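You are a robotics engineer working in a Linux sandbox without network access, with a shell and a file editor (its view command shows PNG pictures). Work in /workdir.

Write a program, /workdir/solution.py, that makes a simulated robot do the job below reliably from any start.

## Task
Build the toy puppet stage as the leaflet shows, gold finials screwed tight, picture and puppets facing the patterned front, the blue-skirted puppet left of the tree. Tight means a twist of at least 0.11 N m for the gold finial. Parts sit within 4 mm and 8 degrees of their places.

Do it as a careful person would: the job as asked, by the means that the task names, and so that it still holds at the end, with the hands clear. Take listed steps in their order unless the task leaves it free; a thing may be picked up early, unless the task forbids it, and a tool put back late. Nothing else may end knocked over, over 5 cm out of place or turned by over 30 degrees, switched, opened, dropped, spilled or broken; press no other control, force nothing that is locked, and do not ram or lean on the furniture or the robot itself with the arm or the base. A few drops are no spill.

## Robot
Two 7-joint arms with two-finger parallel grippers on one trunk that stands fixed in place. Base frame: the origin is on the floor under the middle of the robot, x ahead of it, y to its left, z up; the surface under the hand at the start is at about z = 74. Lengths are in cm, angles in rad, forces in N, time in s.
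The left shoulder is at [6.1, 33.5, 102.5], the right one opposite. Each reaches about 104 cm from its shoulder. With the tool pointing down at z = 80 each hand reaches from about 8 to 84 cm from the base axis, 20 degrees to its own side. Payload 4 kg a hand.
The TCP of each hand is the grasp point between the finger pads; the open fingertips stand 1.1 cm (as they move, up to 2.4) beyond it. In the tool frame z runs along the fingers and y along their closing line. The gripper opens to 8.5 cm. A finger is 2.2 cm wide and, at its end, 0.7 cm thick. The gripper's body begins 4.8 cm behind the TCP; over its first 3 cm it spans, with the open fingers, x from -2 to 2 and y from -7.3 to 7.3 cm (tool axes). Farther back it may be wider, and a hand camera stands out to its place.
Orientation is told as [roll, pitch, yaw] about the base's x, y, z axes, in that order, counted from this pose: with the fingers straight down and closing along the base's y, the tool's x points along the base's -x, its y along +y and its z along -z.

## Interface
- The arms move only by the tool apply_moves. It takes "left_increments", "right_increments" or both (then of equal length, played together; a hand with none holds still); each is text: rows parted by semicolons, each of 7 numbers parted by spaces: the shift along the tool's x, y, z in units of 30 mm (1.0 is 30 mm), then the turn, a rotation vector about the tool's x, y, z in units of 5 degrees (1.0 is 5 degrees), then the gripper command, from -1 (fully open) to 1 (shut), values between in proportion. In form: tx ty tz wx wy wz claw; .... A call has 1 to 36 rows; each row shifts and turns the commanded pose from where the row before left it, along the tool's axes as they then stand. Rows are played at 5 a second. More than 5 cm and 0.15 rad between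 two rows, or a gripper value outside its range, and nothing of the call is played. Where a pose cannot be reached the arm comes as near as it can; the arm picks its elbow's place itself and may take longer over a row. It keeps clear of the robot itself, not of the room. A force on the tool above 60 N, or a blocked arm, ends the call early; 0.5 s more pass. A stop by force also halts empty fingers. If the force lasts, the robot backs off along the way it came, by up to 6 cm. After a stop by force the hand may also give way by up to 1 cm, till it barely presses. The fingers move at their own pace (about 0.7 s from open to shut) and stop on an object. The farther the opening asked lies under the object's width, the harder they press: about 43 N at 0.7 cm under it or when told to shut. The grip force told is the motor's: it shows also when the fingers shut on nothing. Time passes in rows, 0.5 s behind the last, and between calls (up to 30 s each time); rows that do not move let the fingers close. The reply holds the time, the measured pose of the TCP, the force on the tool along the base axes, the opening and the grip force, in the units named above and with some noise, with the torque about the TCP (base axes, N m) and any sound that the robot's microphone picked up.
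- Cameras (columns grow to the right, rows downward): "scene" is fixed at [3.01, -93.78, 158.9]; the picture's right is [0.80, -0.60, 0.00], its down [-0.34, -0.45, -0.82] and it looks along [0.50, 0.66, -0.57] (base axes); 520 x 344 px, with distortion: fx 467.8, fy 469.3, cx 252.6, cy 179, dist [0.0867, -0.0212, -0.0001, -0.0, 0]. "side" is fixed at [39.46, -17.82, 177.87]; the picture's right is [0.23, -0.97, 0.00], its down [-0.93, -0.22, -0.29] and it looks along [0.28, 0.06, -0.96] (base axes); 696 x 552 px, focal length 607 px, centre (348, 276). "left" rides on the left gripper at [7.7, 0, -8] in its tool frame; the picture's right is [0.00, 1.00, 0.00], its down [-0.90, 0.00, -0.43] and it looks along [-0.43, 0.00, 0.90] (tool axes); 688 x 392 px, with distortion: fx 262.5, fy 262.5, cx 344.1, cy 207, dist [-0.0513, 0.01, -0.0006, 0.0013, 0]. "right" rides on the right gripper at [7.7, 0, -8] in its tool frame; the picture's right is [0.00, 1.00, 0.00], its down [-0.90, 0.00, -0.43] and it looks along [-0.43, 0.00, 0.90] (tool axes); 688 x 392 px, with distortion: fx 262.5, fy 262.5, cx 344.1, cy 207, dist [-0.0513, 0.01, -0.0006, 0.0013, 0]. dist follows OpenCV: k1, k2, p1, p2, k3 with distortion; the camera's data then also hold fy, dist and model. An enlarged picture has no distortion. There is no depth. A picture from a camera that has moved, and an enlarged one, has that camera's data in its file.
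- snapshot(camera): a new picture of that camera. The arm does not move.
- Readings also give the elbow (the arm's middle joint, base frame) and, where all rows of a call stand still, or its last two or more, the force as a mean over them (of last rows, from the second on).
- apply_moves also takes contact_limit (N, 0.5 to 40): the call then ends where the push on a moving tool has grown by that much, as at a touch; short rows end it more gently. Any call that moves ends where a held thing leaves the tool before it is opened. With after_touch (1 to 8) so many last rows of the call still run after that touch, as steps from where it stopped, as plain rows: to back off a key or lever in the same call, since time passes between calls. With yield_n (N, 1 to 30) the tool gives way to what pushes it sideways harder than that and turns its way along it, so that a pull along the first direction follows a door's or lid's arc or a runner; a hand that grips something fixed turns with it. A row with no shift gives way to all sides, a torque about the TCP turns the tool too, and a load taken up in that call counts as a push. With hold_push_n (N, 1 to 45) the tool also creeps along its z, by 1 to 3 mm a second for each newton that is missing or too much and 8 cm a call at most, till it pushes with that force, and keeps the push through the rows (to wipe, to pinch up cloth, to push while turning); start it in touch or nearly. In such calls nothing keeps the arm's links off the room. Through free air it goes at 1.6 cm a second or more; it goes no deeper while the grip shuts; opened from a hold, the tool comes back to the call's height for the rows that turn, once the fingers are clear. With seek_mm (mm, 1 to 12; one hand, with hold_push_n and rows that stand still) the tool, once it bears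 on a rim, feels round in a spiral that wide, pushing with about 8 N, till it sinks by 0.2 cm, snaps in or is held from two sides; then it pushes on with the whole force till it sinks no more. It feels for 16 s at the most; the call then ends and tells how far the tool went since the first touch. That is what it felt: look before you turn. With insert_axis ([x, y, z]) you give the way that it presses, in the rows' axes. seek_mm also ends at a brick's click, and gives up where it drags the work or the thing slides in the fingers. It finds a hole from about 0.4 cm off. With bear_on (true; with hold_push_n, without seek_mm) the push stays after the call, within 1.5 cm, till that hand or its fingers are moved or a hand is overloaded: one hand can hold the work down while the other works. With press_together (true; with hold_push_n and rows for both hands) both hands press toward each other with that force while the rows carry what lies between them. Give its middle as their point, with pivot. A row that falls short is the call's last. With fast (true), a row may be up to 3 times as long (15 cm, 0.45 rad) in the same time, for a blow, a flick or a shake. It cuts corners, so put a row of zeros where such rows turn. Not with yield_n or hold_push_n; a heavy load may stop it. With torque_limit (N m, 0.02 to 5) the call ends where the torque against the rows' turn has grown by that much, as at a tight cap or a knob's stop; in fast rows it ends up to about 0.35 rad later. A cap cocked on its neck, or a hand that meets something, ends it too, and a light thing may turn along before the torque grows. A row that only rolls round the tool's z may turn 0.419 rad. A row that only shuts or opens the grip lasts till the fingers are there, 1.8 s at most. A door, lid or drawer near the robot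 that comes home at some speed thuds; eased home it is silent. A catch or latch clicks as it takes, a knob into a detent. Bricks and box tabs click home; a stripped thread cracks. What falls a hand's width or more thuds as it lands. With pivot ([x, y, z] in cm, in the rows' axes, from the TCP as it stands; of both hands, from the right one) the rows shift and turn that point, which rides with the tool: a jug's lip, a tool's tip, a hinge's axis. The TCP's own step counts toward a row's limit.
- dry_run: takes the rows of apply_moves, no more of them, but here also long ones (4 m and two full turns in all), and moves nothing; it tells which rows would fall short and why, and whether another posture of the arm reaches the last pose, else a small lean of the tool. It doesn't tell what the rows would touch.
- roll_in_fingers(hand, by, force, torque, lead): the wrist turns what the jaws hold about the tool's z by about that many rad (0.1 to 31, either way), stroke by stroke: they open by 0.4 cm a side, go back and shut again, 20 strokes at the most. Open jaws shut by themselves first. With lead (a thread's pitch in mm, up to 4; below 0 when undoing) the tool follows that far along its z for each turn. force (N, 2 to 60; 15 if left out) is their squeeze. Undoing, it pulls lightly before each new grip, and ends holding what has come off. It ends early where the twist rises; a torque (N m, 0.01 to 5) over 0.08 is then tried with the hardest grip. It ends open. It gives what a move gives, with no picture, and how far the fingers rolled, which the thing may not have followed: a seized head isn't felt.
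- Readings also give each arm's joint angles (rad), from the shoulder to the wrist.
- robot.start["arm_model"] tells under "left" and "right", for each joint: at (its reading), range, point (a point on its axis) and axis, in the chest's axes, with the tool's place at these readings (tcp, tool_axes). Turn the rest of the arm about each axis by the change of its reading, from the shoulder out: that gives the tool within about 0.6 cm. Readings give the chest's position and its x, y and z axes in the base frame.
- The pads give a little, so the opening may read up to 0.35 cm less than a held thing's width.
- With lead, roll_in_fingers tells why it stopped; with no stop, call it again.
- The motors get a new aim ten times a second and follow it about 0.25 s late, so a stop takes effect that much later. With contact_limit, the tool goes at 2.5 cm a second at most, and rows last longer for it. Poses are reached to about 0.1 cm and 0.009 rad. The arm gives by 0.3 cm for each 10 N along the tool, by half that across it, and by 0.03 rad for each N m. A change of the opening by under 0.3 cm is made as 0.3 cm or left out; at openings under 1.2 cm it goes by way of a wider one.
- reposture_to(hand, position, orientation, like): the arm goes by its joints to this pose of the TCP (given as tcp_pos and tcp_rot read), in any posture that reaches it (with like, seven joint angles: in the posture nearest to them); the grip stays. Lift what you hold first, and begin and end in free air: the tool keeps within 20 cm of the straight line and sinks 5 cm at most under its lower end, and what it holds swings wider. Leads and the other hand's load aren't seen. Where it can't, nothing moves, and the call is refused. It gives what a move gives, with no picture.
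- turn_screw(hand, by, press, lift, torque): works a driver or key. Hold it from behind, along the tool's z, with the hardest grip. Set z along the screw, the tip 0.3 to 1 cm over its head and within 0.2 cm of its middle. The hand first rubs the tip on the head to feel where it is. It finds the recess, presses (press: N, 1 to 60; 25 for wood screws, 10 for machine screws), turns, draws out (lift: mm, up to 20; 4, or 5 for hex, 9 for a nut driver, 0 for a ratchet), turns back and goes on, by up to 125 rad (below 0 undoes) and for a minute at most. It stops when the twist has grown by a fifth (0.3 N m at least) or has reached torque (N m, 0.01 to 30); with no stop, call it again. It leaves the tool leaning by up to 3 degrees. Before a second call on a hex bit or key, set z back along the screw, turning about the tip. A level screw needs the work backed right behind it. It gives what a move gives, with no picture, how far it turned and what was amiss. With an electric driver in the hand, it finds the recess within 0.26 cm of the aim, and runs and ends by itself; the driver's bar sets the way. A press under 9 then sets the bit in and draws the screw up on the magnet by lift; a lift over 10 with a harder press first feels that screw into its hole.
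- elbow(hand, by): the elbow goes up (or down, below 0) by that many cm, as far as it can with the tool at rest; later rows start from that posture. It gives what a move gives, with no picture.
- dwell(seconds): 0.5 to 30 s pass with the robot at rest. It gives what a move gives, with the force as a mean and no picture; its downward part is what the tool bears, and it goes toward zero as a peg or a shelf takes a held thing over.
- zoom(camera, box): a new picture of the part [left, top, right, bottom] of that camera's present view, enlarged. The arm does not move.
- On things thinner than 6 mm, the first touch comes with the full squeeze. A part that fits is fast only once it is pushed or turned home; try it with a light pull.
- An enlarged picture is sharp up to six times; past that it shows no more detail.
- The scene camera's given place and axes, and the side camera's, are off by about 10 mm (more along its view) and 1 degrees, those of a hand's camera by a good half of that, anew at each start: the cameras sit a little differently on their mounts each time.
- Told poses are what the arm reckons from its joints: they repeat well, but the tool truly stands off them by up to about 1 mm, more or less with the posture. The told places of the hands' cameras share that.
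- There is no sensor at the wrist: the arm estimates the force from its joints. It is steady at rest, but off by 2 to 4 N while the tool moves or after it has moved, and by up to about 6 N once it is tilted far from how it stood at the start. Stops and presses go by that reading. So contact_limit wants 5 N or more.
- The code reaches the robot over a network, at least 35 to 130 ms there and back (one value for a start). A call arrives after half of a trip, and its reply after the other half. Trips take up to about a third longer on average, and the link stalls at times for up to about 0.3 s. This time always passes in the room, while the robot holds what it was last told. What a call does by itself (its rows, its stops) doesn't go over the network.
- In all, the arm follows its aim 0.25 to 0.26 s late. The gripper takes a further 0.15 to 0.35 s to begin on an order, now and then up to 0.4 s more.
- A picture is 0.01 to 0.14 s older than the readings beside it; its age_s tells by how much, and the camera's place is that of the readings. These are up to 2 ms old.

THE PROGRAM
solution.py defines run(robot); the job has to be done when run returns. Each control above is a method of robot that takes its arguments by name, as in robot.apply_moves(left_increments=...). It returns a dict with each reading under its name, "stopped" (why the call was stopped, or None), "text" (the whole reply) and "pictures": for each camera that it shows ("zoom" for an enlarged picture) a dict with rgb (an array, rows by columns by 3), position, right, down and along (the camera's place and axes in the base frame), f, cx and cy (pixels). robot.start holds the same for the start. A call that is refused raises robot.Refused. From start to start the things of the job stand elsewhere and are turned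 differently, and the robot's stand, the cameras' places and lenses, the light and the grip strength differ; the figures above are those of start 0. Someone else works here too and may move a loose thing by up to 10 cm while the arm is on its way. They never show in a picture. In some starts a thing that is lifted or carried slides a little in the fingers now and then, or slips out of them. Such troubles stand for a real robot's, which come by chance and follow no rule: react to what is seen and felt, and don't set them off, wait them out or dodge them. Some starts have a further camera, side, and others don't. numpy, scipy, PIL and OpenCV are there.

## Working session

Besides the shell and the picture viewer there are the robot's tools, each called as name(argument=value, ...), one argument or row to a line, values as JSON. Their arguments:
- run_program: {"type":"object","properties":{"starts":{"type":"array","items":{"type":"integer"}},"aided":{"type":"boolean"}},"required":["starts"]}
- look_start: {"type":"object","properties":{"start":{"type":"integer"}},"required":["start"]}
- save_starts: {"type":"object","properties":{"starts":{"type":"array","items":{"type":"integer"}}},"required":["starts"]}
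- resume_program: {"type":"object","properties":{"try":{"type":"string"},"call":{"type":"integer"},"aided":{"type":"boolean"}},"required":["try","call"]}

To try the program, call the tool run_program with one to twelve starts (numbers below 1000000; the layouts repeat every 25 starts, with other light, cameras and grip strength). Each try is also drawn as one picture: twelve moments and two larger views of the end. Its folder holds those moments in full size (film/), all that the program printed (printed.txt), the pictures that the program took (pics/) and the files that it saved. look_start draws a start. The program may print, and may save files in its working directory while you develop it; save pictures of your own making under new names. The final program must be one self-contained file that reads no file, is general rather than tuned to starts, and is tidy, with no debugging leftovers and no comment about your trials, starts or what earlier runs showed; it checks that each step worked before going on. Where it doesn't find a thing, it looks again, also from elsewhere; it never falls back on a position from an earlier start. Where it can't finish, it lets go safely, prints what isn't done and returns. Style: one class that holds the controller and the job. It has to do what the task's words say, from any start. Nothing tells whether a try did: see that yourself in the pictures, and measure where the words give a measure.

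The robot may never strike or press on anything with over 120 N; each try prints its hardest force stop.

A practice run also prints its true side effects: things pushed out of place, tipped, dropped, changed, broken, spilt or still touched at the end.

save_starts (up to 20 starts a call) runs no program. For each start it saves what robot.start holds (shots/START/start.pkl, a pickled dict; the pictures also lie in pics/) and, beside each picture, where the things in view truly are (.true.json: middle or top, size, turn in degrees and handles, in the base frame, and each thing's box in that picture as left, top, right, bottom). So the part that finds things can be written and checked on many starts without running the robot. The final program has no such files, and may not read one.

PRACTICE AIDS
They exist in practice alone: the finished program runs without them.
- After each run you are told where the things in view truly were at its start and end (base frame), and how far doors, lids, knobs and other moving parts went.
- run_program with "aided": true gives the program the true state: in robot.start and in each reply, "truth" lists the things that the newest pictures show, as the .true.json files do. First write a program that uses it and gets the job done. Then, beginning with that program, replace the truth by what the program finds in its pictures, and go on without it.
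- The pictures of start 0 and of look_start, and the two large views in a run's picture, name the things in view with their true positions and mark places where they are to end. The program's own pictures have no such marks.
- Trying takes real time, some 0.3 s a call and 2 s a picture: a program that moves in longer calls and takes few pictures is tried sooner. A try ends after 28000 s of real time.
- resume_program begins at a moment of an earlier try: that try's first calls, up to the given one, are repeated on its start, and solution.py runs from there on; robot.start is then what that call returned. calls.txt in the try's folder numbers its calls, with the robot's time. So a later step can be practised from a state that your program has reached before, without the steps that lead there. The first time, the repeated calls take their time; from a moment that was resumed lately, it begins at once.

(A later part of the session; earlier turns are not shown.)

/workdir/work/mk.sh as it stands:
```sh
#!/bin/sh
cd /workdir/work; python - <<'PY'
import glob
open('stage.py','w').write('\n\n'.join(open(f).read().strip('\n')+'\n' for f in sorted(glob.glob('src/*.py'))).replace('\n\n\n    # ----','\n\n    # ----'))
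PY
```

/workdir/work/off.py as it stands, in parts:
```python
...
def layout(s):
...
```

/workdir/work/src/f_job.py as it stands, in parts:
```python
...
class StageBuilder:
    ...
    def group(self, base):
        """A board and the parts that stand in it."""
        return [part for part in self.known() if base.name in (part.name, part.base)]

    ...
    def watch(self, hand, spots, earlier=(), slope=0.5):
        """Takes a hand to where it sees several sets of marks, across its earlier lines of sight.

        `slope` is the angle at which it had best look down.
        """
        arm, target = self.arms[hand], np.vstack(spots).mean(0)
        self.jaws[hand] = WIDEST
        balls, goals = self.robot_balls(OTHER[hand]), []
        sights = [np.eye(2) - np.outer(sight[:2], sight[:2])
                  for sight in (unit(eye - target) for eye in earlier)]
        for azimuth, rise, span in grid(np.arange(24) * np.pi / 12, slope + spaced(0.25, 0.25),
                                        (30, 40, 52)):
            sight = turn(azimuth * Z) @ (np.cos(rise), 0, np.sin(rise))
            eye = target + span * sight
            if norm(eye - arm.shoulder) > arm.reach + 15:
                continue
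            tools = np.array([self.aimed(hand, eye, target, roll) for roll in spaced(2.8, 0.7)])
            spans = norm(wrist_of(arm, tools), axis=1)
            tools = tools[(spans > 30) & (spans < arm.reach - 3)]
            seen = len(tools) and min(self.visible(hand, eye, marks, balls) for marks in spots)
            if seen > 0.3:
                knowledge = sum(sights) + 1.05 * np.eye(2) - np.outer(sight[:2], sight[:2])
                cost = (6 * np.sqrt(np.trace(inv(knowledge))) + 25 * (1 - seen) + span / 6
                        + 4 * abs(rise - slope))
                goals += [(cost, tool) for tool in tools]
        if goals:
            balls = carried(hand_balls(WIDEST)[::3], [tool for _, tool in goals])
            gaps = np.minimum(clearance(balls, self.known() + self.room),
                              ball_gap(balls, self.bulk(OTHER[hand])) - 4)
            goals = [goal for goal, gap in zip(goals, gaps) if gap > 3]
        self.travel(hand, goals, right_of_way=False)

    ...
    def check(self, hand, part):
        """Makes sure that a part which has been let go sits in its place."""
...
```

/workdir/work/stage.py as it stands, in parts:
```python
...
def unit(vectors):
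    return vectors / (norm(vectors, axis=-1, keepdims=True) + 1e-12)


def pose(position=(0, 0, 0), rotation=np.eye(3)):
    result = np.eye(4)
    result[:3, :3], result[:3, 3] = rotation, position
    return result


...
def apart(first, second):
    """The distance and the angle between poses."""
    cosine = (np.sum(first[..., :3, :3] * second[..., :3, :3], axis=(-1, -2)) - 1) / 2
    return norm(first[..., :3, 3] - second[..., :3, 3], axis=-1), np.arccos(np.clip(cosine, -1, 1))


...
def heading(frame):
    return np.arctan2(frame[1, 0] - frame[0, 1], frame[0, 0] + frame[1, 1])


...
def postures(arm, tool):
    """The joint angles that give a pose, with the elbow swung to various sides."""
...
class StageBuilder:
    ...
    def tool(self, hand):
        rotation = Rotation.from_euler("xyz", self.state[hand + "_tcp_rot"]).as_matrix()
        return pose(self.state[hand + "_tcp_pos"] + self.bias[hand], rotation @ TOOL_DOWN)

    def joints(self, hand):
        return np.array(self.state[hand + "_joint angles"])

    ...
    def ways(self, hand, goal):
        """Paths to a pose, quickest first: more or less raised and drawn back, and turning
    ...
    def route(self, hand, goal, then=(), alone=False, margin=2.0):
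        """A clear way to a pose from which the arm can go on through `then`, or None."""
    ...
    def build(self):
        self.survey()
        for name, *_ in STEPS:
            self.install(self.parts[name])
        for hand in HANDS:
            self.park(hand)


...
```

```bash
cd /workdir && sed -n 331,800p work/src/f_job.py
```

```text
            for name in names:
                part = self.parts[name]
                if part.pose is None and self.search(part, views, places):
                    self.orient(part, views)
            if all(self.parts[name].pose is not None for name in names):
                return
        raise RuntimeError("not found: " + ", ".join(
            name for name in names if self.parts[name].pose is None))

    def orient(self, part, views):
        """Decides which way round a part stands, and what a holder holds."""
        if part.name not in PACKINGS:
            if part.pose[0, 0] < 0 and part.name != "leaflet":
                part.pose = part.pose @ pose(rotation=HALF_TURN)
            return
        scores, options = {}, []
        for quarter, packing in itertools.product(range(4), PACKINGS[part.name]):
            frame = part.pose @ pose(rotation=turn(quarter * np.pi / 2 * Z))
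            for name, socket in packing.items():
                if (quarter, name, socket.tobytes()) not in scores:
                    looks = [template(self.parts[name].form, frame @ socket, view, frame[2, 3])
                             for view in views]
                    scores[quarter, name, socket.tobytes()] = agreement(views, looks, copies(
                        frame @ socket, grid(spaced(1, 0.33), spaced(1, 0.33), [0]))).max()
            options.append((sum(scores[quarter, name, socket.tobytes()]
                                for name, socket in packing.items()), frame, packing))
        _, part.pose, packing = max(options, key=lambda option: option[0])
        for name, socket in packing.items():
            self.parts[name].pose, self.parts[name].base = part.pose @ socket, part.name
        group = self.group(part)
        close = [self.photo(hand, np.vstack([self.corners(item) for item in group]))
                 for hand in HANDS]
        fit([(group, part.pose, SLIDING)], close, self.known(), (1.0, 0.45, 0.2))

    def calibrate(self, floor):
        """Measures how the cameras sit on the hands, from pictures of the floor."""
        views = [self.photo(hand, self.corners(floor)) for hand in HANDS]
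        for hand, side in zip(HANDS, SIDES):
            for offset, roll in (((-14, 12 * side, 36), -1.2 * side),
                                 ((-18, 0, 36), np.pi), ((-28, 16 * side, 34), 1.4 * side)):
                eye = floor.pose[:3, 3] + offset
                self.travel(hand, [(8 * abs(more), self.aimed(hand, eye, floor.pose[:3, 3],
                                                              roll + more))
                                   for more in spaced(0.6, 0.3)])
                views.append(self.photo(hand, self.corners(floor)))
            self.park(hand)
        for reaches in ((1.6, 1.0, 0.5), (0.4, 0.2)):
            fit([([floor], floor.pose, (1, 1, 0.1, 0.001, 0.001, 0.06))], views, [floor], reaches,
                self.mounts)
        if floor.fit < 0.4:
            raise RuntimeError("the cameras could not be measured against the floor")

    def survey(self):
        floor = self.parts["floor"]
        self.find(["floor"])
        self.calibrate(floor)
        self.table = floor.pose[2, 3] - BOARD_HEIGHT["floor"]
        self.find(["leaflet", *PACKINGS, "gable", "trunk", "right finial", "left finial"])
        foot = shifted(upright(floor.pose), -BOARD_HEIGHT["floor"] * Z)
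        self.room = [self.keep_out(corners, foot) for corners in (TABLE, *ROOM)]

    # ------------------------------------------------------------------------------ picking

    def mouths(self, part):
        """Where a part's tips go in, by the measured poses of what takes them."""
        supports = [self.parts[name] for name in part.supports]
        return np.array([place(item.pose @ inv(item.seat) @ part.seat, tip + part.use.depth * Z)
                         for item, tip in zip(supports, part.use.tips)])

    def entry(self, part, spin):
        """The pose in which a part's tips just meet their mouths."""
        mouths, tips = self.mouths(part), part.use.tips
        yaw = heading(self.parts["floor"].pose @ part.seat) + spin
        if len(tips) == 2:
            yaw = np.arctan2(*(mouths[0] - mouths[1])[:2] * (-1, 1))
        return pose(mouths.mean(0), turn(yaw * Z)) @ pose(-tips.mean(0))

    def hover(self, part, spin):
        return shifted(self.entry(part, spin), self.parts["floor"].pose[:3, :3] @ part.use.hover)

    def lift_of(self, part):
        return (3.0 if part.base else 1.5) * Z

    def approach(self, hand, tool, grip):
        """The poses before a grip: where the hand looks first, and just short of the part."""
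        return [within_reach(self.arms[hand], tool @ pose(-(grip.depth + more) * Z))
                for more in (6, 1)]

    def stance_cost(self, hand, part, grip, frames, gap):
        """What it costs to grip a part that stands at the first of some poses and to take it
        through the others; infinite where the arm cannot, or the open hand has no room."""
        arm, tools = self.arms[hand], np.array(frames) @ grip.pose
        joints = postures(arm, tools[0])
        if not len(joints):
            return np.inf
        far, near = self.approach(hand, tools[0], grip)
        opened, shut = hand_balls(grip.width + 2 * gap), hand_balls(grip.width)
        others = self.known(part) + self.room
        path = carried(opened, [far, *line(far, near, 3), *line(near, tools[0], 1)])
        if clearance(path, [Record(form=part.form, pose=frames[0])]).min() < 0.3:
            return np.inf
        room = min(clearance(path, others).min(), clearance(carried(shut, tools), others).min())
        if room < 0.15:
            return np.inf
        return strain(arm, joints).min() + 3 * max(1 - room, 0)

    def choose_grip(self, part):
        """The hand and grip that suit both where a part lies and where it goes."""
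        use, options = part.use, []
        spins = np.arange(use.twins) * 2 * np.pi / use.twins
        picks = [part.pose @ pose(rotation=turn(spin * Z)) for spin in spins]
        picks = [(3.0 * (use.twins == 2 and k), [frame, shifted(frame, self.lift_of(part))])
                 for k, frame in enumerate(picks)]
        if part.kind == "backdrop" and part.base:
            leaning = part.pose @ pose(rotation=turn(-0.05 * Y))
            picks.append((6.0, [leaning, shifted(leaning, self.lift_of(part))]))
        places = []
        for spin in spins if use.twins > 2 else [0]:
            entry = self.entry(part, spin)
            places.append((0.0, [shifted(entry, (use.short - use.depth) * Z),
                                 shifted(entry, 0.8 * Z), self.hover(part, spin)]))

        def reachable(hand, grip, stances):
            arm, found = self.arms[hand], []
            for k, (cost, frames) in enumerate(stances):
                spans = norm(wrist_of(arm, np.array(frames) @ grip.pose), axis=1)
                if 27 < spans.min() and spans.max() < arm.reach:
                    found.append((cost + 0.8 * max(spans.max() - arm.reach + 3, 0), k))
            return sorted(found)

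        def cheapest(hand, grip, stances, ranked, gap):
            best = (np.inf, 0)
            for cost, k in ranked:
                if cost < best[0] - 0.3:
                    best = min(best, (cost + self.stance_cost(hand, part, grip, stances[k][1], gap),
                                      k))
            return best

        for hand, grip in itertools.product(HANDS, use.grips):
            ranks = reachable(hand, grip, picks), reachable(hand, grip, places)
            if all(ranks):
                options.append((grip.cost + ranks[0][0][0] + ranks[1][0][0], hand, grip, ranks))
        best = Record(cost=np.inf)
        for least, hand, grip, ranks in sorted(options, key=lambda option: option[0]):
            if least > best.cost - 0.3:
                break
            place_cost, k = cheapest(hand, grip, places, ranks[1], RELEASE_GAP)
            if place_cost < best.cost:
                pick_cost, j = cheapest(hand, grip, picks, ranks[0], APPROACH_GAP)
                cost = grip.cost + pick_cost + place_cost
                if cost < best.cost:
                    best = Record(cost=cost, hand=hand, grip=grip, spin=spins[k],
                                  stance=inv(part.pose) @ picks[j][1][0])
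        if best.cost == np.inf:
            raise RuntimeError(f"no grip suits the {part.name}")
        return best

    def spot(self, hand, part, reach):
        """Measures a part before the hand that is about to take it."""
        base = self.parts[part.base] if part.base else part
        group = self.group(base)
        view = self.photo(hand, None if reach > 3 else self.corners(part))
        if reach > 3:
            frames = [about(base.pose[:3, 3], yaw * Z) @ base.pose for yaw in spaced(0.6, 0.15)]
            shifts = grid(*[spaced(reach, 0.8 * base.form.grain)] * 2, [0])
            _, frame = match(base.form, [view], frames[::1 if base.form.turns > 1 else 9], shifts, Z)
            moved = norm(place(frame, base.form.middle) - place(base.pose, base.form.middle))
            if moved > 1.5:
                for item in group[::-1]:
                    item.pose = frame @ inv(group[-1].pose) @ item.pose
            view = self.photo(hand, np.vstack([self.corners(item) for item in group]))
        freedoms = [(group, base.pose, SLIDING)]
        if part.base:
            freedoms.append(([part], part.pose, SOCKETED))
        fit(freedoms, [view], self.known(), (0.8, 0.35, 0.15))
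        if part.fit < 0.25:
            raise RuntimeError(f"the {part.name} is not where it was")

    def pick(self, part):
        """Takes a part and lifts it clear. Gives the hand that holds it."""
        plan = self.choose_grip(part)
        hand, grip = plan.hand, plan.grip
        self.jaws[hand] = grip.width + 2 * APPROACH_GAP

        def goal():
            return part.pose @ plan.stance @ grip.pose

        far, near = self.approach(hand, goal(), grip)
        self.travel(hand, [(0, far)], line(far, near) + line(near, goal()))
        before = goal()
        self.spot(hand, part, 11)
        if apart(before, goal())[0] > 1.5:
            raise RuntimeError(f"the {part.name} was moved")
        self.slide(hand, self.approach(hand, goal(), grip)[1], 1.2)
        self.spot(hand, part, 1)
        self.settle(hand, *[(frame, frame[:3, 3]) for frame in self.approach(hand, goal(), grip)][1])
        if not self.feel(hand, goal(), 0.5):
            raise RuntimeError(f"the fingers met something on the way to the {part.name}")
        self.settle(hand, goal(), goal()[:3, 3])
        offset = inv(self.tool(hand)) @ goal()
        self.set_jaws(hand, 0)
        if abs(self.state[hand + "_opening"] - grip.width) > 0.4:
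            raise RuntimeError(f"the fingers did not close on the {part.name}")
        part.in_hand = nudge(np.r_[offset[:3, 3] * (1, 0, 1), turn_of(offset) * Y]) @ inv(grip.pose)
        lift = self.lift_of(part)
        self.held[hand], part.grip, part.spin, part.base = part, grip, plan.spin, None
        self.slide(hand, within_reach(self.arms[hand], shifted(self.tool(hand), lift)))
        return hand

    # ------------------------------------------------------------------------------ placing

    def junctions(self, part):
        """For each tip, marks round it and round its mouth."""
        ring = lathe([(0.7, 0)], count=6)
        return [np.vstack([tip + ring + 0.3 * Z, tip + ring + 1.6 * Z, mouth + ring])
                for tip, mouth in zip(place(part.pose, part.use.tips), self.mouths(part))]

    def junction_photos(self, hand, part):
        eye, views = self.camera(hand)[:3, 3], []
        balls = np.vstack([self.robot_balls(side) for side in HANDS])
        lens = Record(pose=self.camera(hand), cover=np.full((392, 688), np.inf),
                      **vars(self.lenses[hand]))
        for marks in self.junctions(part):
            if pixels(lens, marks)[2].all() and self.visible(hand, eye, marks, balls) > 0.3:
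                views.append(self.photo(hand, np.vstack([marks, marks[-6:] - 1.5 * Z])))
        return views

    def measure(self, hand, part, afresh):
        """Measures a held part against what it goes into; afresh, from two new sides."""
        observer, floor, tool = OTHER[hand], self.parts["floor"], self.tool(hand)
        views, wholes = self.junction_photos(hand, part), []
        eyes = [view.pose[:3, 3] for view in views[:1]]
        for _ in range(2 if afresh else 1):
            if afresh:
                self.watch(observer, self.junctions(part), eyes)
                eyes.append(self.camera(observer)[:3, 3])
            corners = self.corners(part)
            wholes.append(self.photo(observer, np.vstack([corners + 1.5 * Z, corners - 3 * Z])))
            views += self.junction_photos(observer, part)
        pad = tool @ pose(Z)
        frames = [about(pad[:3, 3], angle * tool[:3, 1]) @ part.pose for angle in spaced(0.3, 0.1)]
        shifts = grid(spaced(2.4, 0.3), [0], spaced(2.4, 0.3)) @ tool[:3, :3].T
        score, frame = match(part.form, wholes, frames, shifts, tool[:3, 1])
        looks = [template(part.form, part.pose, view) for view in wholes]
        if score > agreement(wholes, looks, part.pose[None])[0] + 0.12:
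            part.pose = frame
        doubt = 1.0 if afresh else 0.3
        freedoms = [([part], pad, doubt * np.array(PINCHED)),
                    (self.group(floor), floor.pose, np.array(RESTING) * (3 if afresh else 1))]
        freedoms += [([item], item.pose, SOCKETED)
                     for item in (self.parts[name] for name in part.supports) if item is not floor]
        fit(freedoms, wholes + views, self.known(), (0.6, 0.3, 0.12) if afresh else (0.3, 0.12))
        part.in_hand = inv(tool) @ part.pose
        if part.fit < 0.25:
            raise RuntimeError(f"the {part.name} could not be made out in the fingers")

    def enter(self, hand, part):
        """Brings each tip of a held part into its mouth, one after the other."""
        tips, misses = part.use.tips, 0
        for _ in range(12):
            mouths = self.mouths(part)
            offsets = place(part.pose, tips) - mouths
            inside = (offsets[:, 2] < -0.25) & (norm(offsets[:, :2], axis=1) < 0.45)
            if inside.all():
                return
            k = np.argmin(inside)
            goal = part.pose if inside.any() else self.entry(part, part.spin)
            if len(tips) == 2 and not inside.any():
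                goal = goal @ about(tips[k], -0.8 / np.ptp(tips[:, 1]) * X)
            point = mouths[k] + 0.3 * Z + TRIAL_OFFSETS[misses % len(TRIAL_OFFSETS)]
            goal = shifted(goal, point - place(goal, tips[k])) @ inv(part.in_hand)
            if offsets[k, 2] < 0.15:
                self.slide(hand, shifted(self.tool(hand), (0.3 - offsets[k, 2]) * Z), 0.3)
            if apart(self.tool(hand), goal)[0] > 1.5:
                self.slide(hand, shifted(goal, self.parts["floor"].pose[:3, :3] @ part.use.hover
                                         - 0.3 * Z), 0.5)
                self.feel(hand, goal)
            self.settle(hand, goal, point)
            self.feel(hand, shifted(self.tool(hand), -0.75 * Z), 0.12)
            self.measure(hand, part, False)
            if (place(part.pose, tips[k]) - self.mouths(part)[k])[2] > -0.25:
                misses += 1
                if misses % 3 == 0:
                    self.slide(hand, shifted(self.tool(hand), 0.6 * Z), 0.3)
                    self.measure(hand, part, True)
        raise RuntimeError(f"the {part.name} would not go in")

    def lower(self, hand, part):
        """Levels a part that has entered and lowers it home."""
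        use = part.use
        for _ in range(3):
            entry = self.entry(part, part.spin)
            sunk = entry[2, 3] - part.pose[2, 3]
            stops = np.r_[np.arange(sunk + 0.3, use.depth - use.short - 1, 4.0),
                          max(use.depth - use.short - 0.4, sunk)]
            for depth in stops:
                self.feel(hand, shifted(entry, -depth * Z) @ inv(part.in_hand), 0.35)
            self.feel(hand, shifted(self.tool(hand), -0.55 * Z), 0.12)
            self.measure(hand, part, False)
            if (self.mouths(part) - place(part.pose, use.tips))[:, 2].min() > (
                    use.depth - use.short - 0.25):
                return
        raise RuntimeError(f"the {part.name} would not go home")

    def release(self, hand):
        part = self.held[hand]
        self.held[hand] = None
        self.set_jaws(hand, part.grip.width + 2 * RELEASE_GAP)
        far, near = self.approach(hand, self.tool(hand), part.grip)
        self.play(hand, line(self.tool(hand), near, 0.8) + line(near, far))

    def check(self, hand, part):
        """Makes sure that a part which has been let go sits in its place."""
        floor = self.parts["floor"]
        part.base = "floor"
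        views = [self.photo(side, self.corners(part)) for side in HANDS]
        fit([([part], part.pose, LOOSE), (self.group(floor), floor.pose, RESTING)], views,
            self.known())
        seat = shifted(floor.pose @ part.seat, part.use.short * Z)
        if part.use.twins > 2:
            part.pose = part.pose @ pose(rotation=turn(-heading(inv(seat) @ part.pose) * Z))
        offset = norm(place(part.pose, part.form.middle) - place(seat, part.form.middle))
        if part.fit < 0.25 or offset > 0.35 or apart(part.pose, seat)[1] > 0.12:
            raise RuntimeError(f"the {part.name} does not sit in its place")

    def install(self, part):
        hand = self.pick(part)
        self.travel(hand, [(0, self.hover(part, part.spin) @ inv(part.in_hand))])
        self.measure(hand, part, True)
        self.enter(hand, part)
        self.lower(hand, part)
        self.release(hand)
        self.check(hand, part)
        part.done = True

    def build(self):
        self.survey()
        for name, *_ in STEPS:
            self.install(self.parts[name])
        for hand in HANDS:
            self.park(hand)


def run(robot):
    StageBuilder(robot).build()
```

```bash
cd /workdir && cat work/mock.py work/off.py solution.py; ls runs; ls shots/0 shots/0/pics; cat shots/0/pics/*side.true.json | head -60
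```

```text
"""kinematic mock: checks planning on all layouts without pictures"""
import sys,time,copy,traceback
from off import *
import stage
class Fake:
    def __init__(s,n):
        s.start=pickle.load(open('/workdir/shots/%d/start.pkl'%n,'rb')); st=s.start
        chest=pose(st['chest position'],np.transpose(st['chest axes']))
        s.arms={h:arm_of(st['arm_model'][h],chest) for h in HANDS}; s.q={h:np.array(st[h+'_joint angles']) for h in HANDS}
        s.cmd={h:forward(s.arms[h],s.q[h])[0] for h in HANDS}; s.open={h:8.5 for h in HANDS}; s.t=0; s.width={h:0 for h in HANDS}; s.calls=0; s.worst=0; s.elbows=0
    def reply(s,stopped=None):
        r=dict(stopped=stopped,time=s.t,text='')
        for h in HANDS:
            T=forward(s.arms[h],s.q[h])[0]; r[h+'_tcp_pos']=T[:3,3]; r[h+'_tcp_rot']=Rotation.from_matrix(T[:3,:3]@TOOL_DOWN).as_euler('xyz'); r[h+'_joint angles']=s.q[h].copy(); r[h+'_opening']=s.open[h]; r[h+'_torque']=[0,0,0]
        return r
    def elbow(s,hand,by):
        a=s.arms[hand]; q=s.q[hand]; s.t+=2; s.elbows+=1
        for _ in range(200):
            T,P,A=forward(a,q); J=np.c_[np.cross(A,T[:3,3]-P),30*A].T; n=np.linalg.svd(J)[2][-1]*.02
            up=[forward(a,q+k*n)[1][3,2]-P[3,2] for k in(1,-1)]
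            if max(up)<.002: break
            t=follow(a,q+n*(1 if up[0]>up[1] else -1),[s.cmd[hand]])
            if t is None or (np.minimum(t[-1]-a.low,a.high-t[-1])<.07).any(): break
            q=t[-1]
        s.q[hand]=q; return s.reply()
    def apply_moves(s,**kw):
        s.calls+=1
        for h in HANDS:
            if h+'_increments' not in kw: continue
            rows=[np.array(r.split(),float) for r in kw[h+'_increments'].split(';')]; assert len(rows)<=36
            for r in rows:
                assert norm(r[:3])*3<=5 and np.radians(norm(r[3:6])*5)<=(.419 if norm(r[3:5])<1e-4 else .15),r
                goal=s.cmd[h]@pose(r[:3]*3,turn(np.radians(r[3:6]*5))); tr=follow(s.arms[h],s.q[h],line(s.cmd[h],goal,1,.04)+[goal])
                if tr is None: print('   !! falls short',h,s.q[h]); return s.reply()
                s.q[h]=tr[-1]; s.cmd[h]=goal; s.t+=max(.2,norm(r[:3])*3/2.5 if 'contact_limit' in kw else 0); s.worst=max(s.worst,elbow_swing(s.q[h]))
                w=max((1-r[6])/2*8.5,s.width[h]); 
                if abs(w-s.open[h])>.3 and len(rows)==1: s.t+=.8
                s.open[h]=w
        s.t+=.65; return s.reply()
class Mock(StageBuilder):
    def __init__(s,n):
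        super().__init__(Fake(n)); s.n=n; s.state=s.robot.reply(); s.bias={h:np.zeros(3) for h in HANDS}; s.pics=0; s.log=[]
        P=layout(n); by=lambda k:[p.pose for p in P if p.kind==k]; T={k:by(k)[0] for k in('floor','post holder','figure holder','gable','trunk')}
        T['right finial'],T['left finial']=by('finial'); rng=np.random.default_rng(n)
        T['leaflet']=T['floor']@pose((rng.uniform(14,17),rng.uniform(-3,3),-2.4),turn(rng.uniform(-.15,.15)*Z)); s.T=T
    def photo(s,hand,points=None): s.pics+=1; return Record(hand=hand,pose=s.camera(hand))
    def search(s,part,views,places): part.pose=s.T[part.name].copy(); part.fit=1; return True
    def orient(s,part,views):
        if part.name in PACKINGS:
            for n,k in PACKINGS[part.name][0].items(): s.parts[n].pose,s.parts[n].base=part.pose@k,part.name
    def spot(s,hand,part,*a): s.pics+=1
    def choose_grip(s,part):
        t=time.process_time(); p=super().choose_grip(part); s.robot.width[p.hand]=p.grip.width
        T=s.entry(part,p.spin)@p.grip.pose; T=inv(s.parts['floor'].pose)@T
        s.log.append('%-13s %-5s cost %4.1f at %s z %s cam %s  %.1fs'%(part.name,p.hand,p.cost,p.grip.pose[:3,3].round(1),T[:3,2].round(2),T[:3,0].round(1),time.process_time()-t)); return p
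    def watch(s,hand,spots,earlier=(),**k):
        t=time.process_time(); t0=s.robot.t; super().watch(hand,spots,earlier,**k); d=s.camera(hand)[:3,3]-np.vstack(spots).mean(0)
        s.log.append('      watch %s az %4.0f el %2.0f d %2.0f seen %s own %d  %.1fs cpu %.1f'%(hand,np.degrees(np.arctan2(d[1],d[0])),np.degrees(np.arcsin(d[2]/norm(d))),norm(d),[round(s.visible(hand,s.camera(hand)[:3,3],m,s.robot_balls(OTHER[hand])),2).item() for m in spots],len(earlier),s.robot.t-t0,time.process_time()-t))
    def release(s,hand,*a):
        s.robot.width[hand]=0; super().release(hand,*a)
def nofit(freedoms,*a,**k):
    for g,_,_ in freedoms:
        for p in g: p.fit=1; p.seen=20
stage.fit=nofit; stage.match=lambda form,views,frames,*a,**k:(0,frames[len(frames)//2]); stage.template=lambda *a,**k:0; stage.agreement=lambda *a:[1]
if __name__=='__main__':
    for n in eval(sys.argv[1]):
        t=time.process_time(); m=Mock(n); err=''
        try: m.build()
        except Exception as e: err=repr(e)+' '+'<'.join(f.name for f in traceback.extract_tb(e.__traceback__)[::-1])+(traceback.format_exc() if not isinstance(e,RuntimeError) else '')
        if len(sys.argv)>2: print('\n'.join(m.log))
        print(n,'sim %.0f s, calls %d pics %d cpu %.0f swing %.1f elbows %d'%(m.robot.t,m.robot.calls,m.pics,time.process_time()-t,m.robot.worst,m.robot.elbows),sum(p.done for p in m.parts.values()),err,m.log[-1] if err and m.log else '',flush=True)
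"""offline helpers"""
import pickle,json,time,sys
from stage import *
np.set_printoptions(precision=3,suppress=True,linewidth=160)
KIND={'stage floor':('floor',1.2),'grooved stage post':('post',-8.05),'black trestle':('trestle',-1.25),'painted backdrop':('backdrop',-7.4),'carved gable':('gable',-2.7),'green banana trunk':('trunk',0),'blue-skirted little puppet':('blue puppet',-3.5),'red-faced little puppet':('red puppet',-3.5),'leaf-shaped tree':('tree',-3.8),'gold finial':('finial',-1.45),'figure holder':('figure holder',1.1),'post holder':('post holder',1.1)}
def true_parts(things):
    out=[]
    for t in things:
        if t['name'] in KIND:
            k,dz=KIND[t['name']]; T=pose(np.array(t['centre'])+dz*Z,turn(np.radians(t['yaw']+90)*Z))
            if k=='post': T=T@pose((0,0,0),turn(np.pi*Z))
            if k in('finial','gable'): T[2,3]=t['foot_top_z'][0]
            if k in('post','trestle'): T[2,3]=t['foot_top_z'][0]+1.7
            out.append(Record(name=k,kind=k,form=SHAPES[k],pose=T,fit=0,tilt=t['tilt']))
    return out
def layout(s):
    import glob
    seen=[];
    for f in glob.glob('/workdir/shots/%d/pics/*.true.json'%(s%25)):
        for t in json.load(open(f))['things']:
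            if not any(t['name']==u['name'] and t['centre']==u['centre'] for u in seen): seen.append(t)
    P=true_parts(seen); by=lambda k:[p for p in P if p.kind==k]
    if not by('post holder'):
        T=by('trestle')[0].pose.copy(); T[:3,3]=np.mean([p.pose[:3,3] for p in by('post')+by('trestle')],0); P.append(Record(name='post holder',kind='post holder',form=SHAPES['post holder'],pose=T,fit=0))
    if not by('figure holder'):
        T=by('backdrop')[0].pose@pose((-6,0,1.8)); P.append(Record(name='figure holder',kind='figure holder',form=SHAPES['figure holder'],pose=T,fit=0))
    return sorted(P,key=lambda p:(list(SHAPES).index(p.kind),p.pose[1,3]))
def mkview(p,hand,grey=None,opening=(8.5,8.5),delta=None):
    rgb=p['rgb']
    if 'dist' in p: rgb=cv2.undistort(rgb,np.array([[p['f'],0,p['cx']],[0,p['f'],p['cy']],[0,0,1]]),np.array(p['dist']))
    R=Rotation.from_matrix(np.c_[p['right'],p['down'],p['along']]).as_matrix()
    v=Record(hand=hand,pose=pose(p['position'],R),f=p['f'],cx=p['cx'],cy=p['cy'],maps=None,rgb=rgb)
    if delta is not None: v.pose=v.pose@nudge(delta)
    balls=[]
    for h,w in zip(HANDS,opening):
        b=hand_balls(w); b[:,:3]=place(pose(*p['tcp'][h]),b[:,:3]); balls.append(b)
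    v.cover=robot_cover(v,np.vstack(balls),rgb.shape[:2])
    if grey is None:
        r,c,s=pixels(v,grid(np.arange(52,80,1),np.arange(-50,35,1),[74])); px=rgb[r[s],c[s]].astype(float)
        sat=np.ptp(np.log(px+10),axis=1); grey=np.median(px[sat<np.median(sat)],0)
    v.grey=grey; v.image=(rgb/grey).astype(np.float32); return v
def draw(v,parts,allparts=None,scale=1,cover=False):
    im=cv2.resize(v.rgb[...,::-1],None,fx=scale,fy=scale,interpolation=cv2.INTER_CUBIC)
    if cover:
        m=cv2.resize(np.isfinite(v.cover).astype(np.uint8),None,fx=scale,fy=scale); cv2.drawContours(im,cv2.findContours(m,cv2.RETR_LIST,cv2.CHAIN_APPROX_NONE)[0],-1,(255,0,255),1)
    for p in parts:
        l=outline(p,v,allparts or parts); c,r,_=project(v,l.points)
        for a,b in zip(c,r): cv2.circle(im,(int(((a+.5)*scale-.5)*16),int(((b+.5)*scale-.5)*16)),14,(255,255,0),-1,cv2.LINE_AA,4)
    return im[::-1,::-1].copy() if v.pose[2,1]>0 or (abs(v.pose[2,1])<.3 and v.pose[0,1]>0) else im
def sheet(ims,cols,out='m.png'):
    H=max(i.shape[0] for i in ims); W=max(i.shape[1] for i in ims); ims=[np.pad(i,((0,H-i.shape[0]),(0,W-i.shape[1]),(0,0))) for i in ims]
    while len(ims)%cols: ims.append(ims[0]*0)
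    cv2.imwrite('/workdir/work/'+out,np.vstack([np.hstack(ims[i:i+cols]) for i in range(0,len(ims),cols)]))
L=lambda f:pickle.load(open('/workdir/runs/'+f+'.pkl','rb'))
import sys,os,time,json; sys.path.insert(0,'/workdir/work')
from stage import *
np.set_printoptions(precision=2,suppress=True,linewidth=160)
class M(StageBuilder):
    def play(s,hand,poses,**k):
        q=follow(s.arms[hand],s.joints(hand),[p for a,b in zip([s.tool(hand),*poses],poses) for p in line(a,b)]) if poses else None
        t=s.state['time']; w=time.time(); r=super().play(hand,poses,**k)
        print(hand,len(poses),'rows %.1f s real %.1f'%(s.state['time']-t,time.time()-w),s.joints(hand),None if q is None else q[-1]-s.joints(hand),apart(s.tool(hand),poses[-1]),s.state[hand+'_elbow'],list(s.state['pictures'])); return r
    def elb(s,h,by):
        t=s.state['time']; T=s.tool(h); s.call('elbow',hand=h,by=by); print('elbow',by,'%.1f s'%(s.state['time']-t),s.joints(h),s.state[h+'_elbow'],apart(T,s.tool(h)),[l for l in s.state['text'].split('\n') if not l.startswith(('left','right','chest','time'))])
    def rep(s,h,T):
        P=postures(s.arms[h],T); q=P[np.argmin(strain(s.arms[h],P))]; t=s.state['time']; q0=s.joints(h)
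        s.call('reposture_to',hand=h,position=T[:3,3].tolist(),orientation=Rotation.from_matrix(T[:3,:3]@TOOL_DOWN).as_euler('xyz').tolist(),like=q.tolist()); print('rep %.1f s'%(s.state['time']-t),q0,q,s.joints(h),s.state['text'][:0])
def run(robot):
    m=M(robot); F=np.array([67.5,-11,76.4]); m.park('right')
    for off,roll in(((-14,12,36),-1.2),((-18,0,36),np.pi),((-28,16,34),1.4)):
        m.travel('left',[(0,m.aimed('left',F+off,F,roll))])
    m.elb('left',20); m.elb('left',20); m.elb('left',-3); m.elb('left',3)
    m.travel('left',[(0,m.aimed('left',F+(-14,12,36),F,-.6))]); m.elb('left',20)
    m.rep('left',m.aimed('left',F+(-20,20,38),F,-.9)); m.rep('left',m.aimed('left',F+(-20,20,38),F,np.pi)); m.rep('left',m.aimed('left',F+(-20,20,38),F,.8))
003_start0
004_start0
005_start0
006_start0
007_start0
008_start0
009_start0
010_start0
011_start0
012_start0
013_start0
014_start0
015_start0
016_start1
016_start12
016_start3
016_start7
017_start0
018_start0
shots/0:
pics
start.pkl

shots/0/pics:
000_left.json
000_left.png
000_left.true.json
000_right.json
000_right.png
000_right.true.json
000_scene.json
000_scene.png
000_scene.true.json
000_side.json
000_side.png
000_side.true.json
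{"time_s": 0.0, "things": [{"name": "stage floor", "centre": [67.5, -11.0, 75.2], "size": [29.6, 14.0, 2.4], "yaw": -99.0, "tilt": 0, "foot_top_z": [74.0, 76.4], "box": [252, 220, 441, 352]}, {"name": "grooved stage post", "centre": [82.1, 26.4, 84.2], "size": [2.0, 2.0, 19.5], "yaw": -86.0, "tilt": 0, "foot_top_z": [74.5, 94.0], "box": [130, 114, 172, 173]}, {"name": "black trestle", "centre": [72.1, 25.8, 77.4], "size": [1.4, 4.4, 5.9], "yaw": -86.0, "tilt": 0, "foot_top_z": [74.5, 80.4], "box": [137, 197, 158, 229]}, {"name": "grooved stage post", "centre": [82.7, 16.4, 84.2], "size": [2.0, 2.0, 19.5], "yaw": 94.0, "tilt": 0, "foot_top_z": [74.5, 94.0], "box": [192, 124, 225, 181]}, {"name": "black trestle", "centre": [72.7, 15.8, 77.4], "size": [1.4, 4.4, 5.9], "yaw": -86.0, "tilt": 0, "foot_top_z": [74.5, 80.4], "box": [194, 205, 212, 238]}, {"name": "painted backdrop", "centre": [73.1, -47.1, 81.8], "size": [24.1, 0.5, 14.8], "yaw": -101.0, "tilt": 0, "foot_top_z": [74.4, 89.2], "box": [492, 247, 666, 330]}, {"name": "carved gable", "centre": [54.9, -4.1, 76.7], "size": [27.4, 2.0, 5.4], "yaw": -99.0, "tilt": 0, "foot_top_z": [74.0, 79.4], "box": [214, 314, 355, 375]}, {"name": "green banana trunk", "centre": [49.6, -32.6, 75.4], "size": [19.8, 3.3, 2.8], "yaw": -107.0, "tilt": 0, "foot_top_z": [74.0, 76.8], "box": [456, 410, 509, 454]}, {"name": "blue-skirted little puppet", "centre": [61.1, -52.9, 79.7], "size": [3.5, 3.0, 10.6], "yaw": -101.0, "tilt": 0, "foot_top_z": [74.4, 85.0], "box": [577, 362, 609, 385]}, {"name": "leaf-shaped tree", "centre": [64.4, -36.2, 80.0], "size": [5.6, 0.6, 11.2], "yaw": -101.0, "tilt": 0, "foot_top_z": [74.4, 85.6], "box": [475, 322, 509, 341]}, {"name": "red-faced little puppet", "centre": [62.6, -44.5, 79.7], "size": [3.5, 2.8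, 10.6], "yaw": -101.0, "tilt": 0, "foot_top_z": [74.4, 85.0], "box": [528, 342, 556, 364]}, {"name": "gold finial", "centre": [54.9, 29.1, 75.5], "size": [2.6, 2.6, 2.9], "yaw": -133.0, "tilt": 0, "foot_top_z": [74.0, 76.9], "box": [96, 299, 113, 315]}, {"name": "gold finial", "centre": [60.1, 14.7, 75.5], "size": [2.6, 2.6, 2.9], "yaw": -102.0, "tilt": 0, "foot_top_z": [74.0, 76.9], "box": [185, 289, 201, 304]}]}
```

View /workdir/start0/pics/000_side.png

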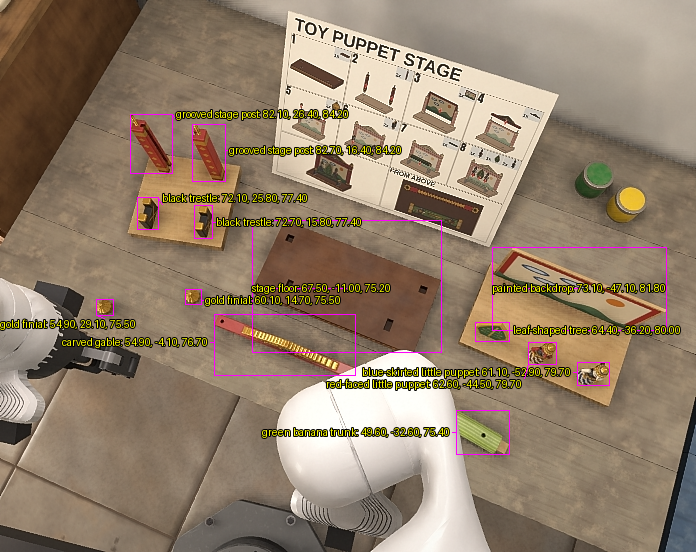

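View /workdir/start0/pics/000_scene.png

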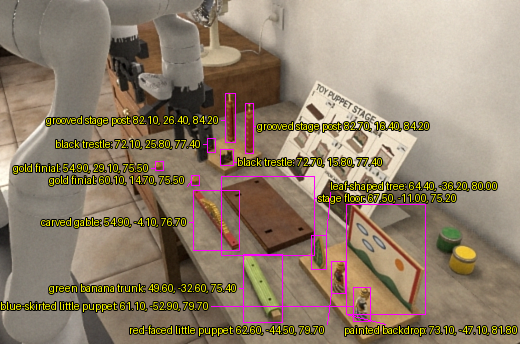

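```bash
cd /workdir/work && export OMP_NUM_THREADS=1 OPENBLAS_NUM_THREADS=1 && sh mk.sh && python mock.py "[0]" v; python - <<'E'
from off import *
for n in range(25):
    P=layout(n)
    print(n,' '.join('%s(%.0f,%.0f,%.0f)'%(p.kind[:6].replace(' ',''),p.pose[0,3],p.pose[1,3],np.degrees(heading(p.pose))) for p in P if p.kind in('floor','post holder','figure holder','gable','trunk','finial')))
E
```

```text
right post    left  cost  0.0 at [-0.5  0.  10. ] z [ 0.71 -0.   -0.71] cam [-0.7  0.  -0.7]  0.0s
      watch right az -150 el 14 d 30 seen [0.89] own 1  2.9s cpu 0.5
      watch right az -150 el 14 d 30 seen [0.89] own 2  1.1s cpu 0.3
left post     left  cost  0.0 at [ 0.5  0.  10. ] z [ 0.71 -0.   -0.71] cam [ 0.7 -0.   0.7]  0.0s
      watch right az -135 el 43 d 40 seen [0.83] own 0  2.9s cpu 0.6
      watch right az -135 el 43 d 40 seen [0.83] own 1  1.1s cpu 0.6
backdrop      right cost  3.9 at [ 0.   1.2 12.6] z [-0.    0.5  -0.87] cam [-0.   0.9  0.5]  0.1s
      watch left az  180 el 14 d 30 seen [0.83, 0.83] own 1  3.8s cpu 0.7
      watch left az -180 el 14 d 30 seen [0.83, 0.83] own 2  1.0s cpu 0.4
gable         right cost  1.9 at [ 0.  -0.3  4.6] z [-0.    0.34 -0.94] cam [-0.   0.9  0.3]  0.0s
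      watch left az  165 el 43 d 30 seen [0.83, 0.83] own 0  3.6s cpu 0.4
      watch left az  165 el 43 d 30 seen [0.83, 0.83] own 1  1.0s cpu 0.3
right finial  right cost  2.9 at [-0.4  0.   3. ] z [ 0.26 -0.   -0.97] cam [ 1.  -0.   0.3]  0.4s
      watch left az -180 el 29 d 30 seen [0.78] own 1  4.0s cpu 0.3
      watch left az -180 el 29 d 30 seen [0.78] own 2  1.0s cpu 0.2
0 sim 267 s, calls 102 pics 95 cpu 9 swing 0.8 elbows 3 4 RuntimeError('the right finial does not sit in its place') check<install<build<<module>       watch left az -180 el 29 d 30 seen [0.78] own 2  1.0s cpu 0.2
0 floor(68,-11,-9) posth(77,21,4) figure(67,-46,-11) gable(55,-4,-9) finial(60,15,-12) finial(55,29,-43) trunk(50,-33,-17)
1 floor(68,-11,-9) posth(76,16,-29) figure(62,-43,-2) gable(56,-5,-16) finial(56,22,9) finial(68,28,12) trunk(47,-32,-12)
2 floor(68,-11,-9) posth(76,18,-14) figure(65,-47,-12) gable(53,-5,-9) finial(55,24,-3) finial(62,26,13) trunk(48,-33,-17)
3 floor(68,-11,-9) posth(77,23,16) figure(67,-47,1) gable(60,0,-27) finial(57,13,-37) finial(55,25,24) trunk(48,-30,-10)
4 floor(68,-11,-9) posth(79,16,9) figure(62,-47,4) gable(55,-3,-29) finial(53,16,-34) finial(69,29,-32) trunk(47,-32,-12)
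5 floor(68,-11,-9) posth(73,18,-26) figure(62,-43,-13) gable(53,-5,-8) finial(52,14,24) finial(58,30,-1) trunk(47,-32,-12)
6 floor(68,-11,-9) posth(68,16,-34) figure(65,-48,-2) gable(57,-7,-11) finial(55,23,23) finial(57,31,5) trunk(49,-32,-17)
7 floor(68,-11,-9) posth(74,16,-3) figure(66,-46,13) gable(55,-5,-12) finial(59,24,-2) finial(63,31,10) trunk(48,-30,-14)
8 floor(68,-11,-9) posth(76,16,25) figure(61,-38,-9) gable(55,-4,-28) finial(62,25,-19) finial(64,31,3) trunk(47,-32,-12)
9 floor(68,-11,-9) posth(79,16,11) figure(66,-48,9) gable(56,-7,5) finial(54,17,-42) finial(70,30,-25) trunk(48,-30,-16)
10 floor(68,-11,-9) posth(77,20,-40) figure(65,-48,9) gable(56,-4,-7) finial(55,20,-4) finial(60,27,-39) trunk(47,-32,-12)
11 floor(68,-11,-9) posth(79,20,-19) figure(68,-46,7) gable(54,0,-7) finial(64,14,13) finial(68,30,-45) trunk(47,-31,-11)
12 floor(68,-11,-9) posth(80,19,4) figure(70,-47,-3) gable(58,3,-32) finial(60,17,-29) finial(62,33,28) trunk(48,-36,-27)
13 floor(68,-11,-9) posth(76,21,9) figure(63,-43,0) gable(55,4,6) finial(54,24,-5) finial(62,30,20) trunk(46,-32,-10)
14 floor(68,-11,-9) posth(80,17,-20) figure(65,-44,-31) gable(55,-4,1) finial(53,15,9) finial(65,24,-16) trunk(48,-32,-6)
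15 floor(68,-11,-9) posth(76,16,17) figure(62,-46,-14) gable(54,-4,14) finial(58,12,15) finial(57,29,-35) trunk(47,-30,-2)
16 floor(68,-11,-9) posth(76,20,19) figure(61,-46,-14) gable(59,-1,-12) finial(55,17,-33) finial(60,33,15) trunk(47,-29,-9)
17 floor(68,-11,-9) posth(76,16,24) figure(66,-48,0) gable(55,-4,-24) finial(55,25,-36) finial(65,30,18) trunk(48,-33,-16)
18 floor(68,-11,-9) posth(68,17,-36) figure(65,-44,-10) gable(56,-5,-16) finial(54,12,-42) finial(66,33,-17) trunk(47,-31,-15)
19 floor(68,-11,-9) posth(78,18,-38) figure(62,-43,-5) gable(57,0,-21) finial(56,23,-1) finial(64,29,17) trunk(47,-31,-16)
20 floor(68,-11,-9) posth(76,16,8) figure(63,-44,9) gable(57,-4,2) finial(61,26,-34) finial(66,30,12) trunk(47,-32,-12)
21 floor(68,-11,-9) posth(75,16,-34) figure(64,-45,-31) gable(53,-3,-16) finial(58,18,9) finial(62,25,3) trunk(47,-33,-12)
22 floor(68,-11,-9) posth(78,22,9) figure(64,-44,-10) gable(55,-2,-25) finial(62,27,0) finial(57,32,-10) trunk(48,-30,-11)
23 floor(68,-11,-9) posth(81,21,-20) figure(62,-46,-7) gable(59,0,-5) finial(55,22,24) finial(60,32,-45) trunk(48,-32,-22)
24 floor(68,-11,-9) posth(70,19,-38) figure(65,-47,-10) gable(56,2,5) finial(57,26,-28) finial(56,33,13) trunk(48,-30,-4)
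```

```bash
cd /workdir/work && export OMP_NUM_THREADS=1 OPENBLAS_NUM_THREADS=1 && python - <<'E'
import re
p='src/f_job.py'; s=open(p).read()
s=s.replace('''        sights = [np.eye(2) - np.outer(sight[:2], sight[:2])
                  for sight in (unit(eye - target) for eye in earlier)]
''','''        sights = np.reshape([unit(eye - target) for eye in earlier], (-1, 3))
        known = np.diag([0.02, 0.02, 0.1]) + len(sights) * np.eye(3) - sights.T @ sights
''')
s=s.replace('''                knowledge = sum(sights) + 1.05 * np.eye(2) - np.outer(sight[:2], sight[:2])
                cost = (6 * np.sqrt(np.trace(inv(knowledge))) + 25 * (1 - seen) + span / 6
                        + 4 * abs(rise - slope))
''','''                doubt = np.trace(inv(known + np.eye(3) - np.outer(sight, sight))[:2, :2])
                cost = (10 * np.sqrt(doubt) * bool(earlier) + 25 * (1 - seen) + span / 6
                        + 4 * abs(rise - slope))
''')
s=s.replace('''                for item in group[::-1]:
                    item.pose = frame @ inv(group[-1].pose) @ item.pose
''','''                change = frame @ inv(base.pose)
                for item in group:
                    item.pose = change @ item.pose
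''')
open(p,'w').write(s)
p='mock.py'; s=open(p).read()
s=s.replace('''    def release(s,hand,*a):''','''    def check(s,hand,part):
        part.base='floor'; part.pose=s.parts['floor'].pose@part.seat
    def release(s,hand,*a):''')
open(p,'w').write(s)
E
sh mk.sh && python mock.py "[0]" v
```

```text
right post    left  cost  0.0 at [-0.5  0.  10. ] z [ 0.71 -0.   -0.71] cam [-0.7  0.  -0.7]  0.0s
      watch right az  -90 el 29 d 30 seen [0.78] own 1  4.5s cpu 0.4
      watch right az  -90 el 29 d 30 seen [0.78] own 2  1.1s cpu 0.3
left post     left  cost  0.0 at [ 0.5  0.  10. ] z [ 0.71 -0.   -0.71] cam [ 0.7 -0.   0.7]  0.0s
      watch right az -120 el 14 d 30 seen [0.83] own 0  3.1s cpu 0.7
0 sim 118 s, calls 38 pics 29 cpu 15 swing 0.8 elbows 2 1 RuntimeError('the right hand has no clear way') travel<watch<watch<measure<install<build<<module>       watch right az -120 el 14 d 30 seen [0.83] own 0  3.1s cpu 0.7
```

```bash
cd /workdir/work && export OMP_NUM_THREADS=1 OPENBLAS_NUM_THREADS=1 && cat > t.py <<'E'
from mock import *
class D(Mock):
    dbg=False
    def travel(s,hand,goals,*a,**k):
        try: return super().travel(hand,goals,*a,**k)
        except RuntimeError:
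            start=s.tool(hand); print(len(goals),s.joints(hand),start[:3,3])
            least=[cost + np.dot(apart(start, goal), (1, 18)) / 22 for cost, goal in goals]
            for k in np.argsort(least)[:40]:
                g=goals[k][1]; P=postures(s.arms[hand],g)
                print('%.1f'%least[k],g[:3,3],g[:3,2],len(P),len(list(s.ways(hand,g))) if len(P) else '', bool(s.route(hand,g)) if len(P) else '', bool(s.route(hand,g,alone=True)) if len(P) else '')
            raise
m=D(0)
try: m.build()
except RuntimeError: pass
E
python t.py
```

```text
190 [ 0.038  0.79   0.118  2.124 -2.129  1.05   0.5  ] [ 61.384 -13.724  87.923]
26.6 [57.765  9.83  89.115] [ 0.75  -0.433 -0.501] 48 0 False False
26.7 [56.238 10.692 84.901] [ 0.821 -0.496 -0.283] 48 0 False False
26.7 [55.939  5.419 89.115] [ 0.836 -0.224 -0.501] 56 0 False False
26.8 [57.071 12.267 84.389] [ 0.792 -0.562 -0.237] 48 22 False True
27.0 [56.417  9.983 86.403] [ 0.819 -0.462 -0.341] 27 39 False True
27.1 [55.313  9.225 84.386] [ 0.883 -0.405 -0.237] 48 40 False True
27.2 [54.637  7.593 84.389] [ 0.911 -0.338 -0.237] 50 19 False True
27.4 [58.066 11.445 87.918] [ 0.747 -0.5   -0.439] 50 22 False True
27.5 [53.727  4.2   84.386] [ 0.958 -0.163 -0.237] 50 20 False True
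27.7 [56.256 10.727 84.894] [ 0.84  -0.463 -0.283] 48 22 False True
27.9 [54.071  1.238 86.398] [ 0.94  -0.01  -0.341] 54 41 False True
28.0 [53.823 15.688 97.036] [ 0.65  -0.404 -0.643] 48 0 False False
28.8 [49.471 16.655 89.183] [ 0.792 -0.562 -0.237] 40 22 False True
28.9 [53.496 -1.064 84.386] [ 0.967  0.091 -0.237] 39 21 False True
29.2 [46.316 14.419 81.719] [ 0.908 -0.419  0.009] 38 20 False True
29.2 [54.594 -3.836 86.398] [ 0.91   0.234 -0.341] 48 22 False True
29.5 [45.25   6.471 89.181] [ 0.958 -0.163 -0.237] 46 21 False True
29.5 [45.421 11.735 83.94 ] [ 0.954 -0.281 -0.106] 42 37 False True
29.5 [ 73.463 -11.828  95.748] [ 0.023  0.589 -0.808] 47 19 True True
29.8 [53.726 -2.815 84.389] [ 0.958  0.163 -0.237] 42 20 False True
29.8 [49.405 17.579 87.368] [ 0.84  -0.463 -0.283] 42 22 False True
29.8 [45.594  3.509 91.192] [ 0.94  -0.01  -0.341] 54 39 True True
30.3 [45.868 12.809 83.946] [ 0.873 -0.476 -0.106] 24 21 False True
30.4 [44.721  2.449 89.183] [ 0.967 -0.091 -0.237] 25 36 False True
30.6 [44.602 10.282 81.722] [ 0.938 -0.345  0.009] 29 22 False True
30.7 [54.772 -0.862 87.923] [ 0.897  0.059 -0.439] 58 22 False True
30.8 [44.72  -1.064 89.181] [ 0.967  0.091 -0.237] 37 20 False True
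30.8 [44.202  3.216 87.368] [ 0.959  0.019 -0.283] 46 21 False True
30.9 [55.941 -4.047 89.115] [ 0.836  0.224 -0.501] 47 18 False True
30.9 [43.693  6.888 81.719] [ 0.985 -0.17   0.009] 38 20 False True
31.2 [45.596 -2.127 91.197] [ 0.94   0.01  -0.341] 52 22 False True
31.3 [44.551  5.857 87.375] [ 0.921 -0.267 -0.283] 44 22 False True
31.3 [43.523  4.064 83.94 ] [ 0.994 -0.024 -0.106] 42 21 False True
31.3 [45.627  0.686 91.589] [ 0.866 -0.    -0.501] 58 0 False False
31.6 [43.676  5.218 83.946] [ 0.967 -0.234 -0.106] 40 22 False True
31.6 [36.247 20.232 84.688] [ 0.908 -0.419  0.009] 32 22 False True
31.8 [ 74.176 -21.412 100.282] [ 0.084  0.719 -0.69 ] 33 20 True True
32.0 [43.108  2.449 81.722] [ 0.996 -0.091  0.009] 34 21 False True
32.1 [48.542 -4.204 96.013] [ 0.872  0.14  -0.469] 47 19 False True
32.4 [43.107 -1.064 81.719] [0.996 0.091 0.009] 21 23 False True
```

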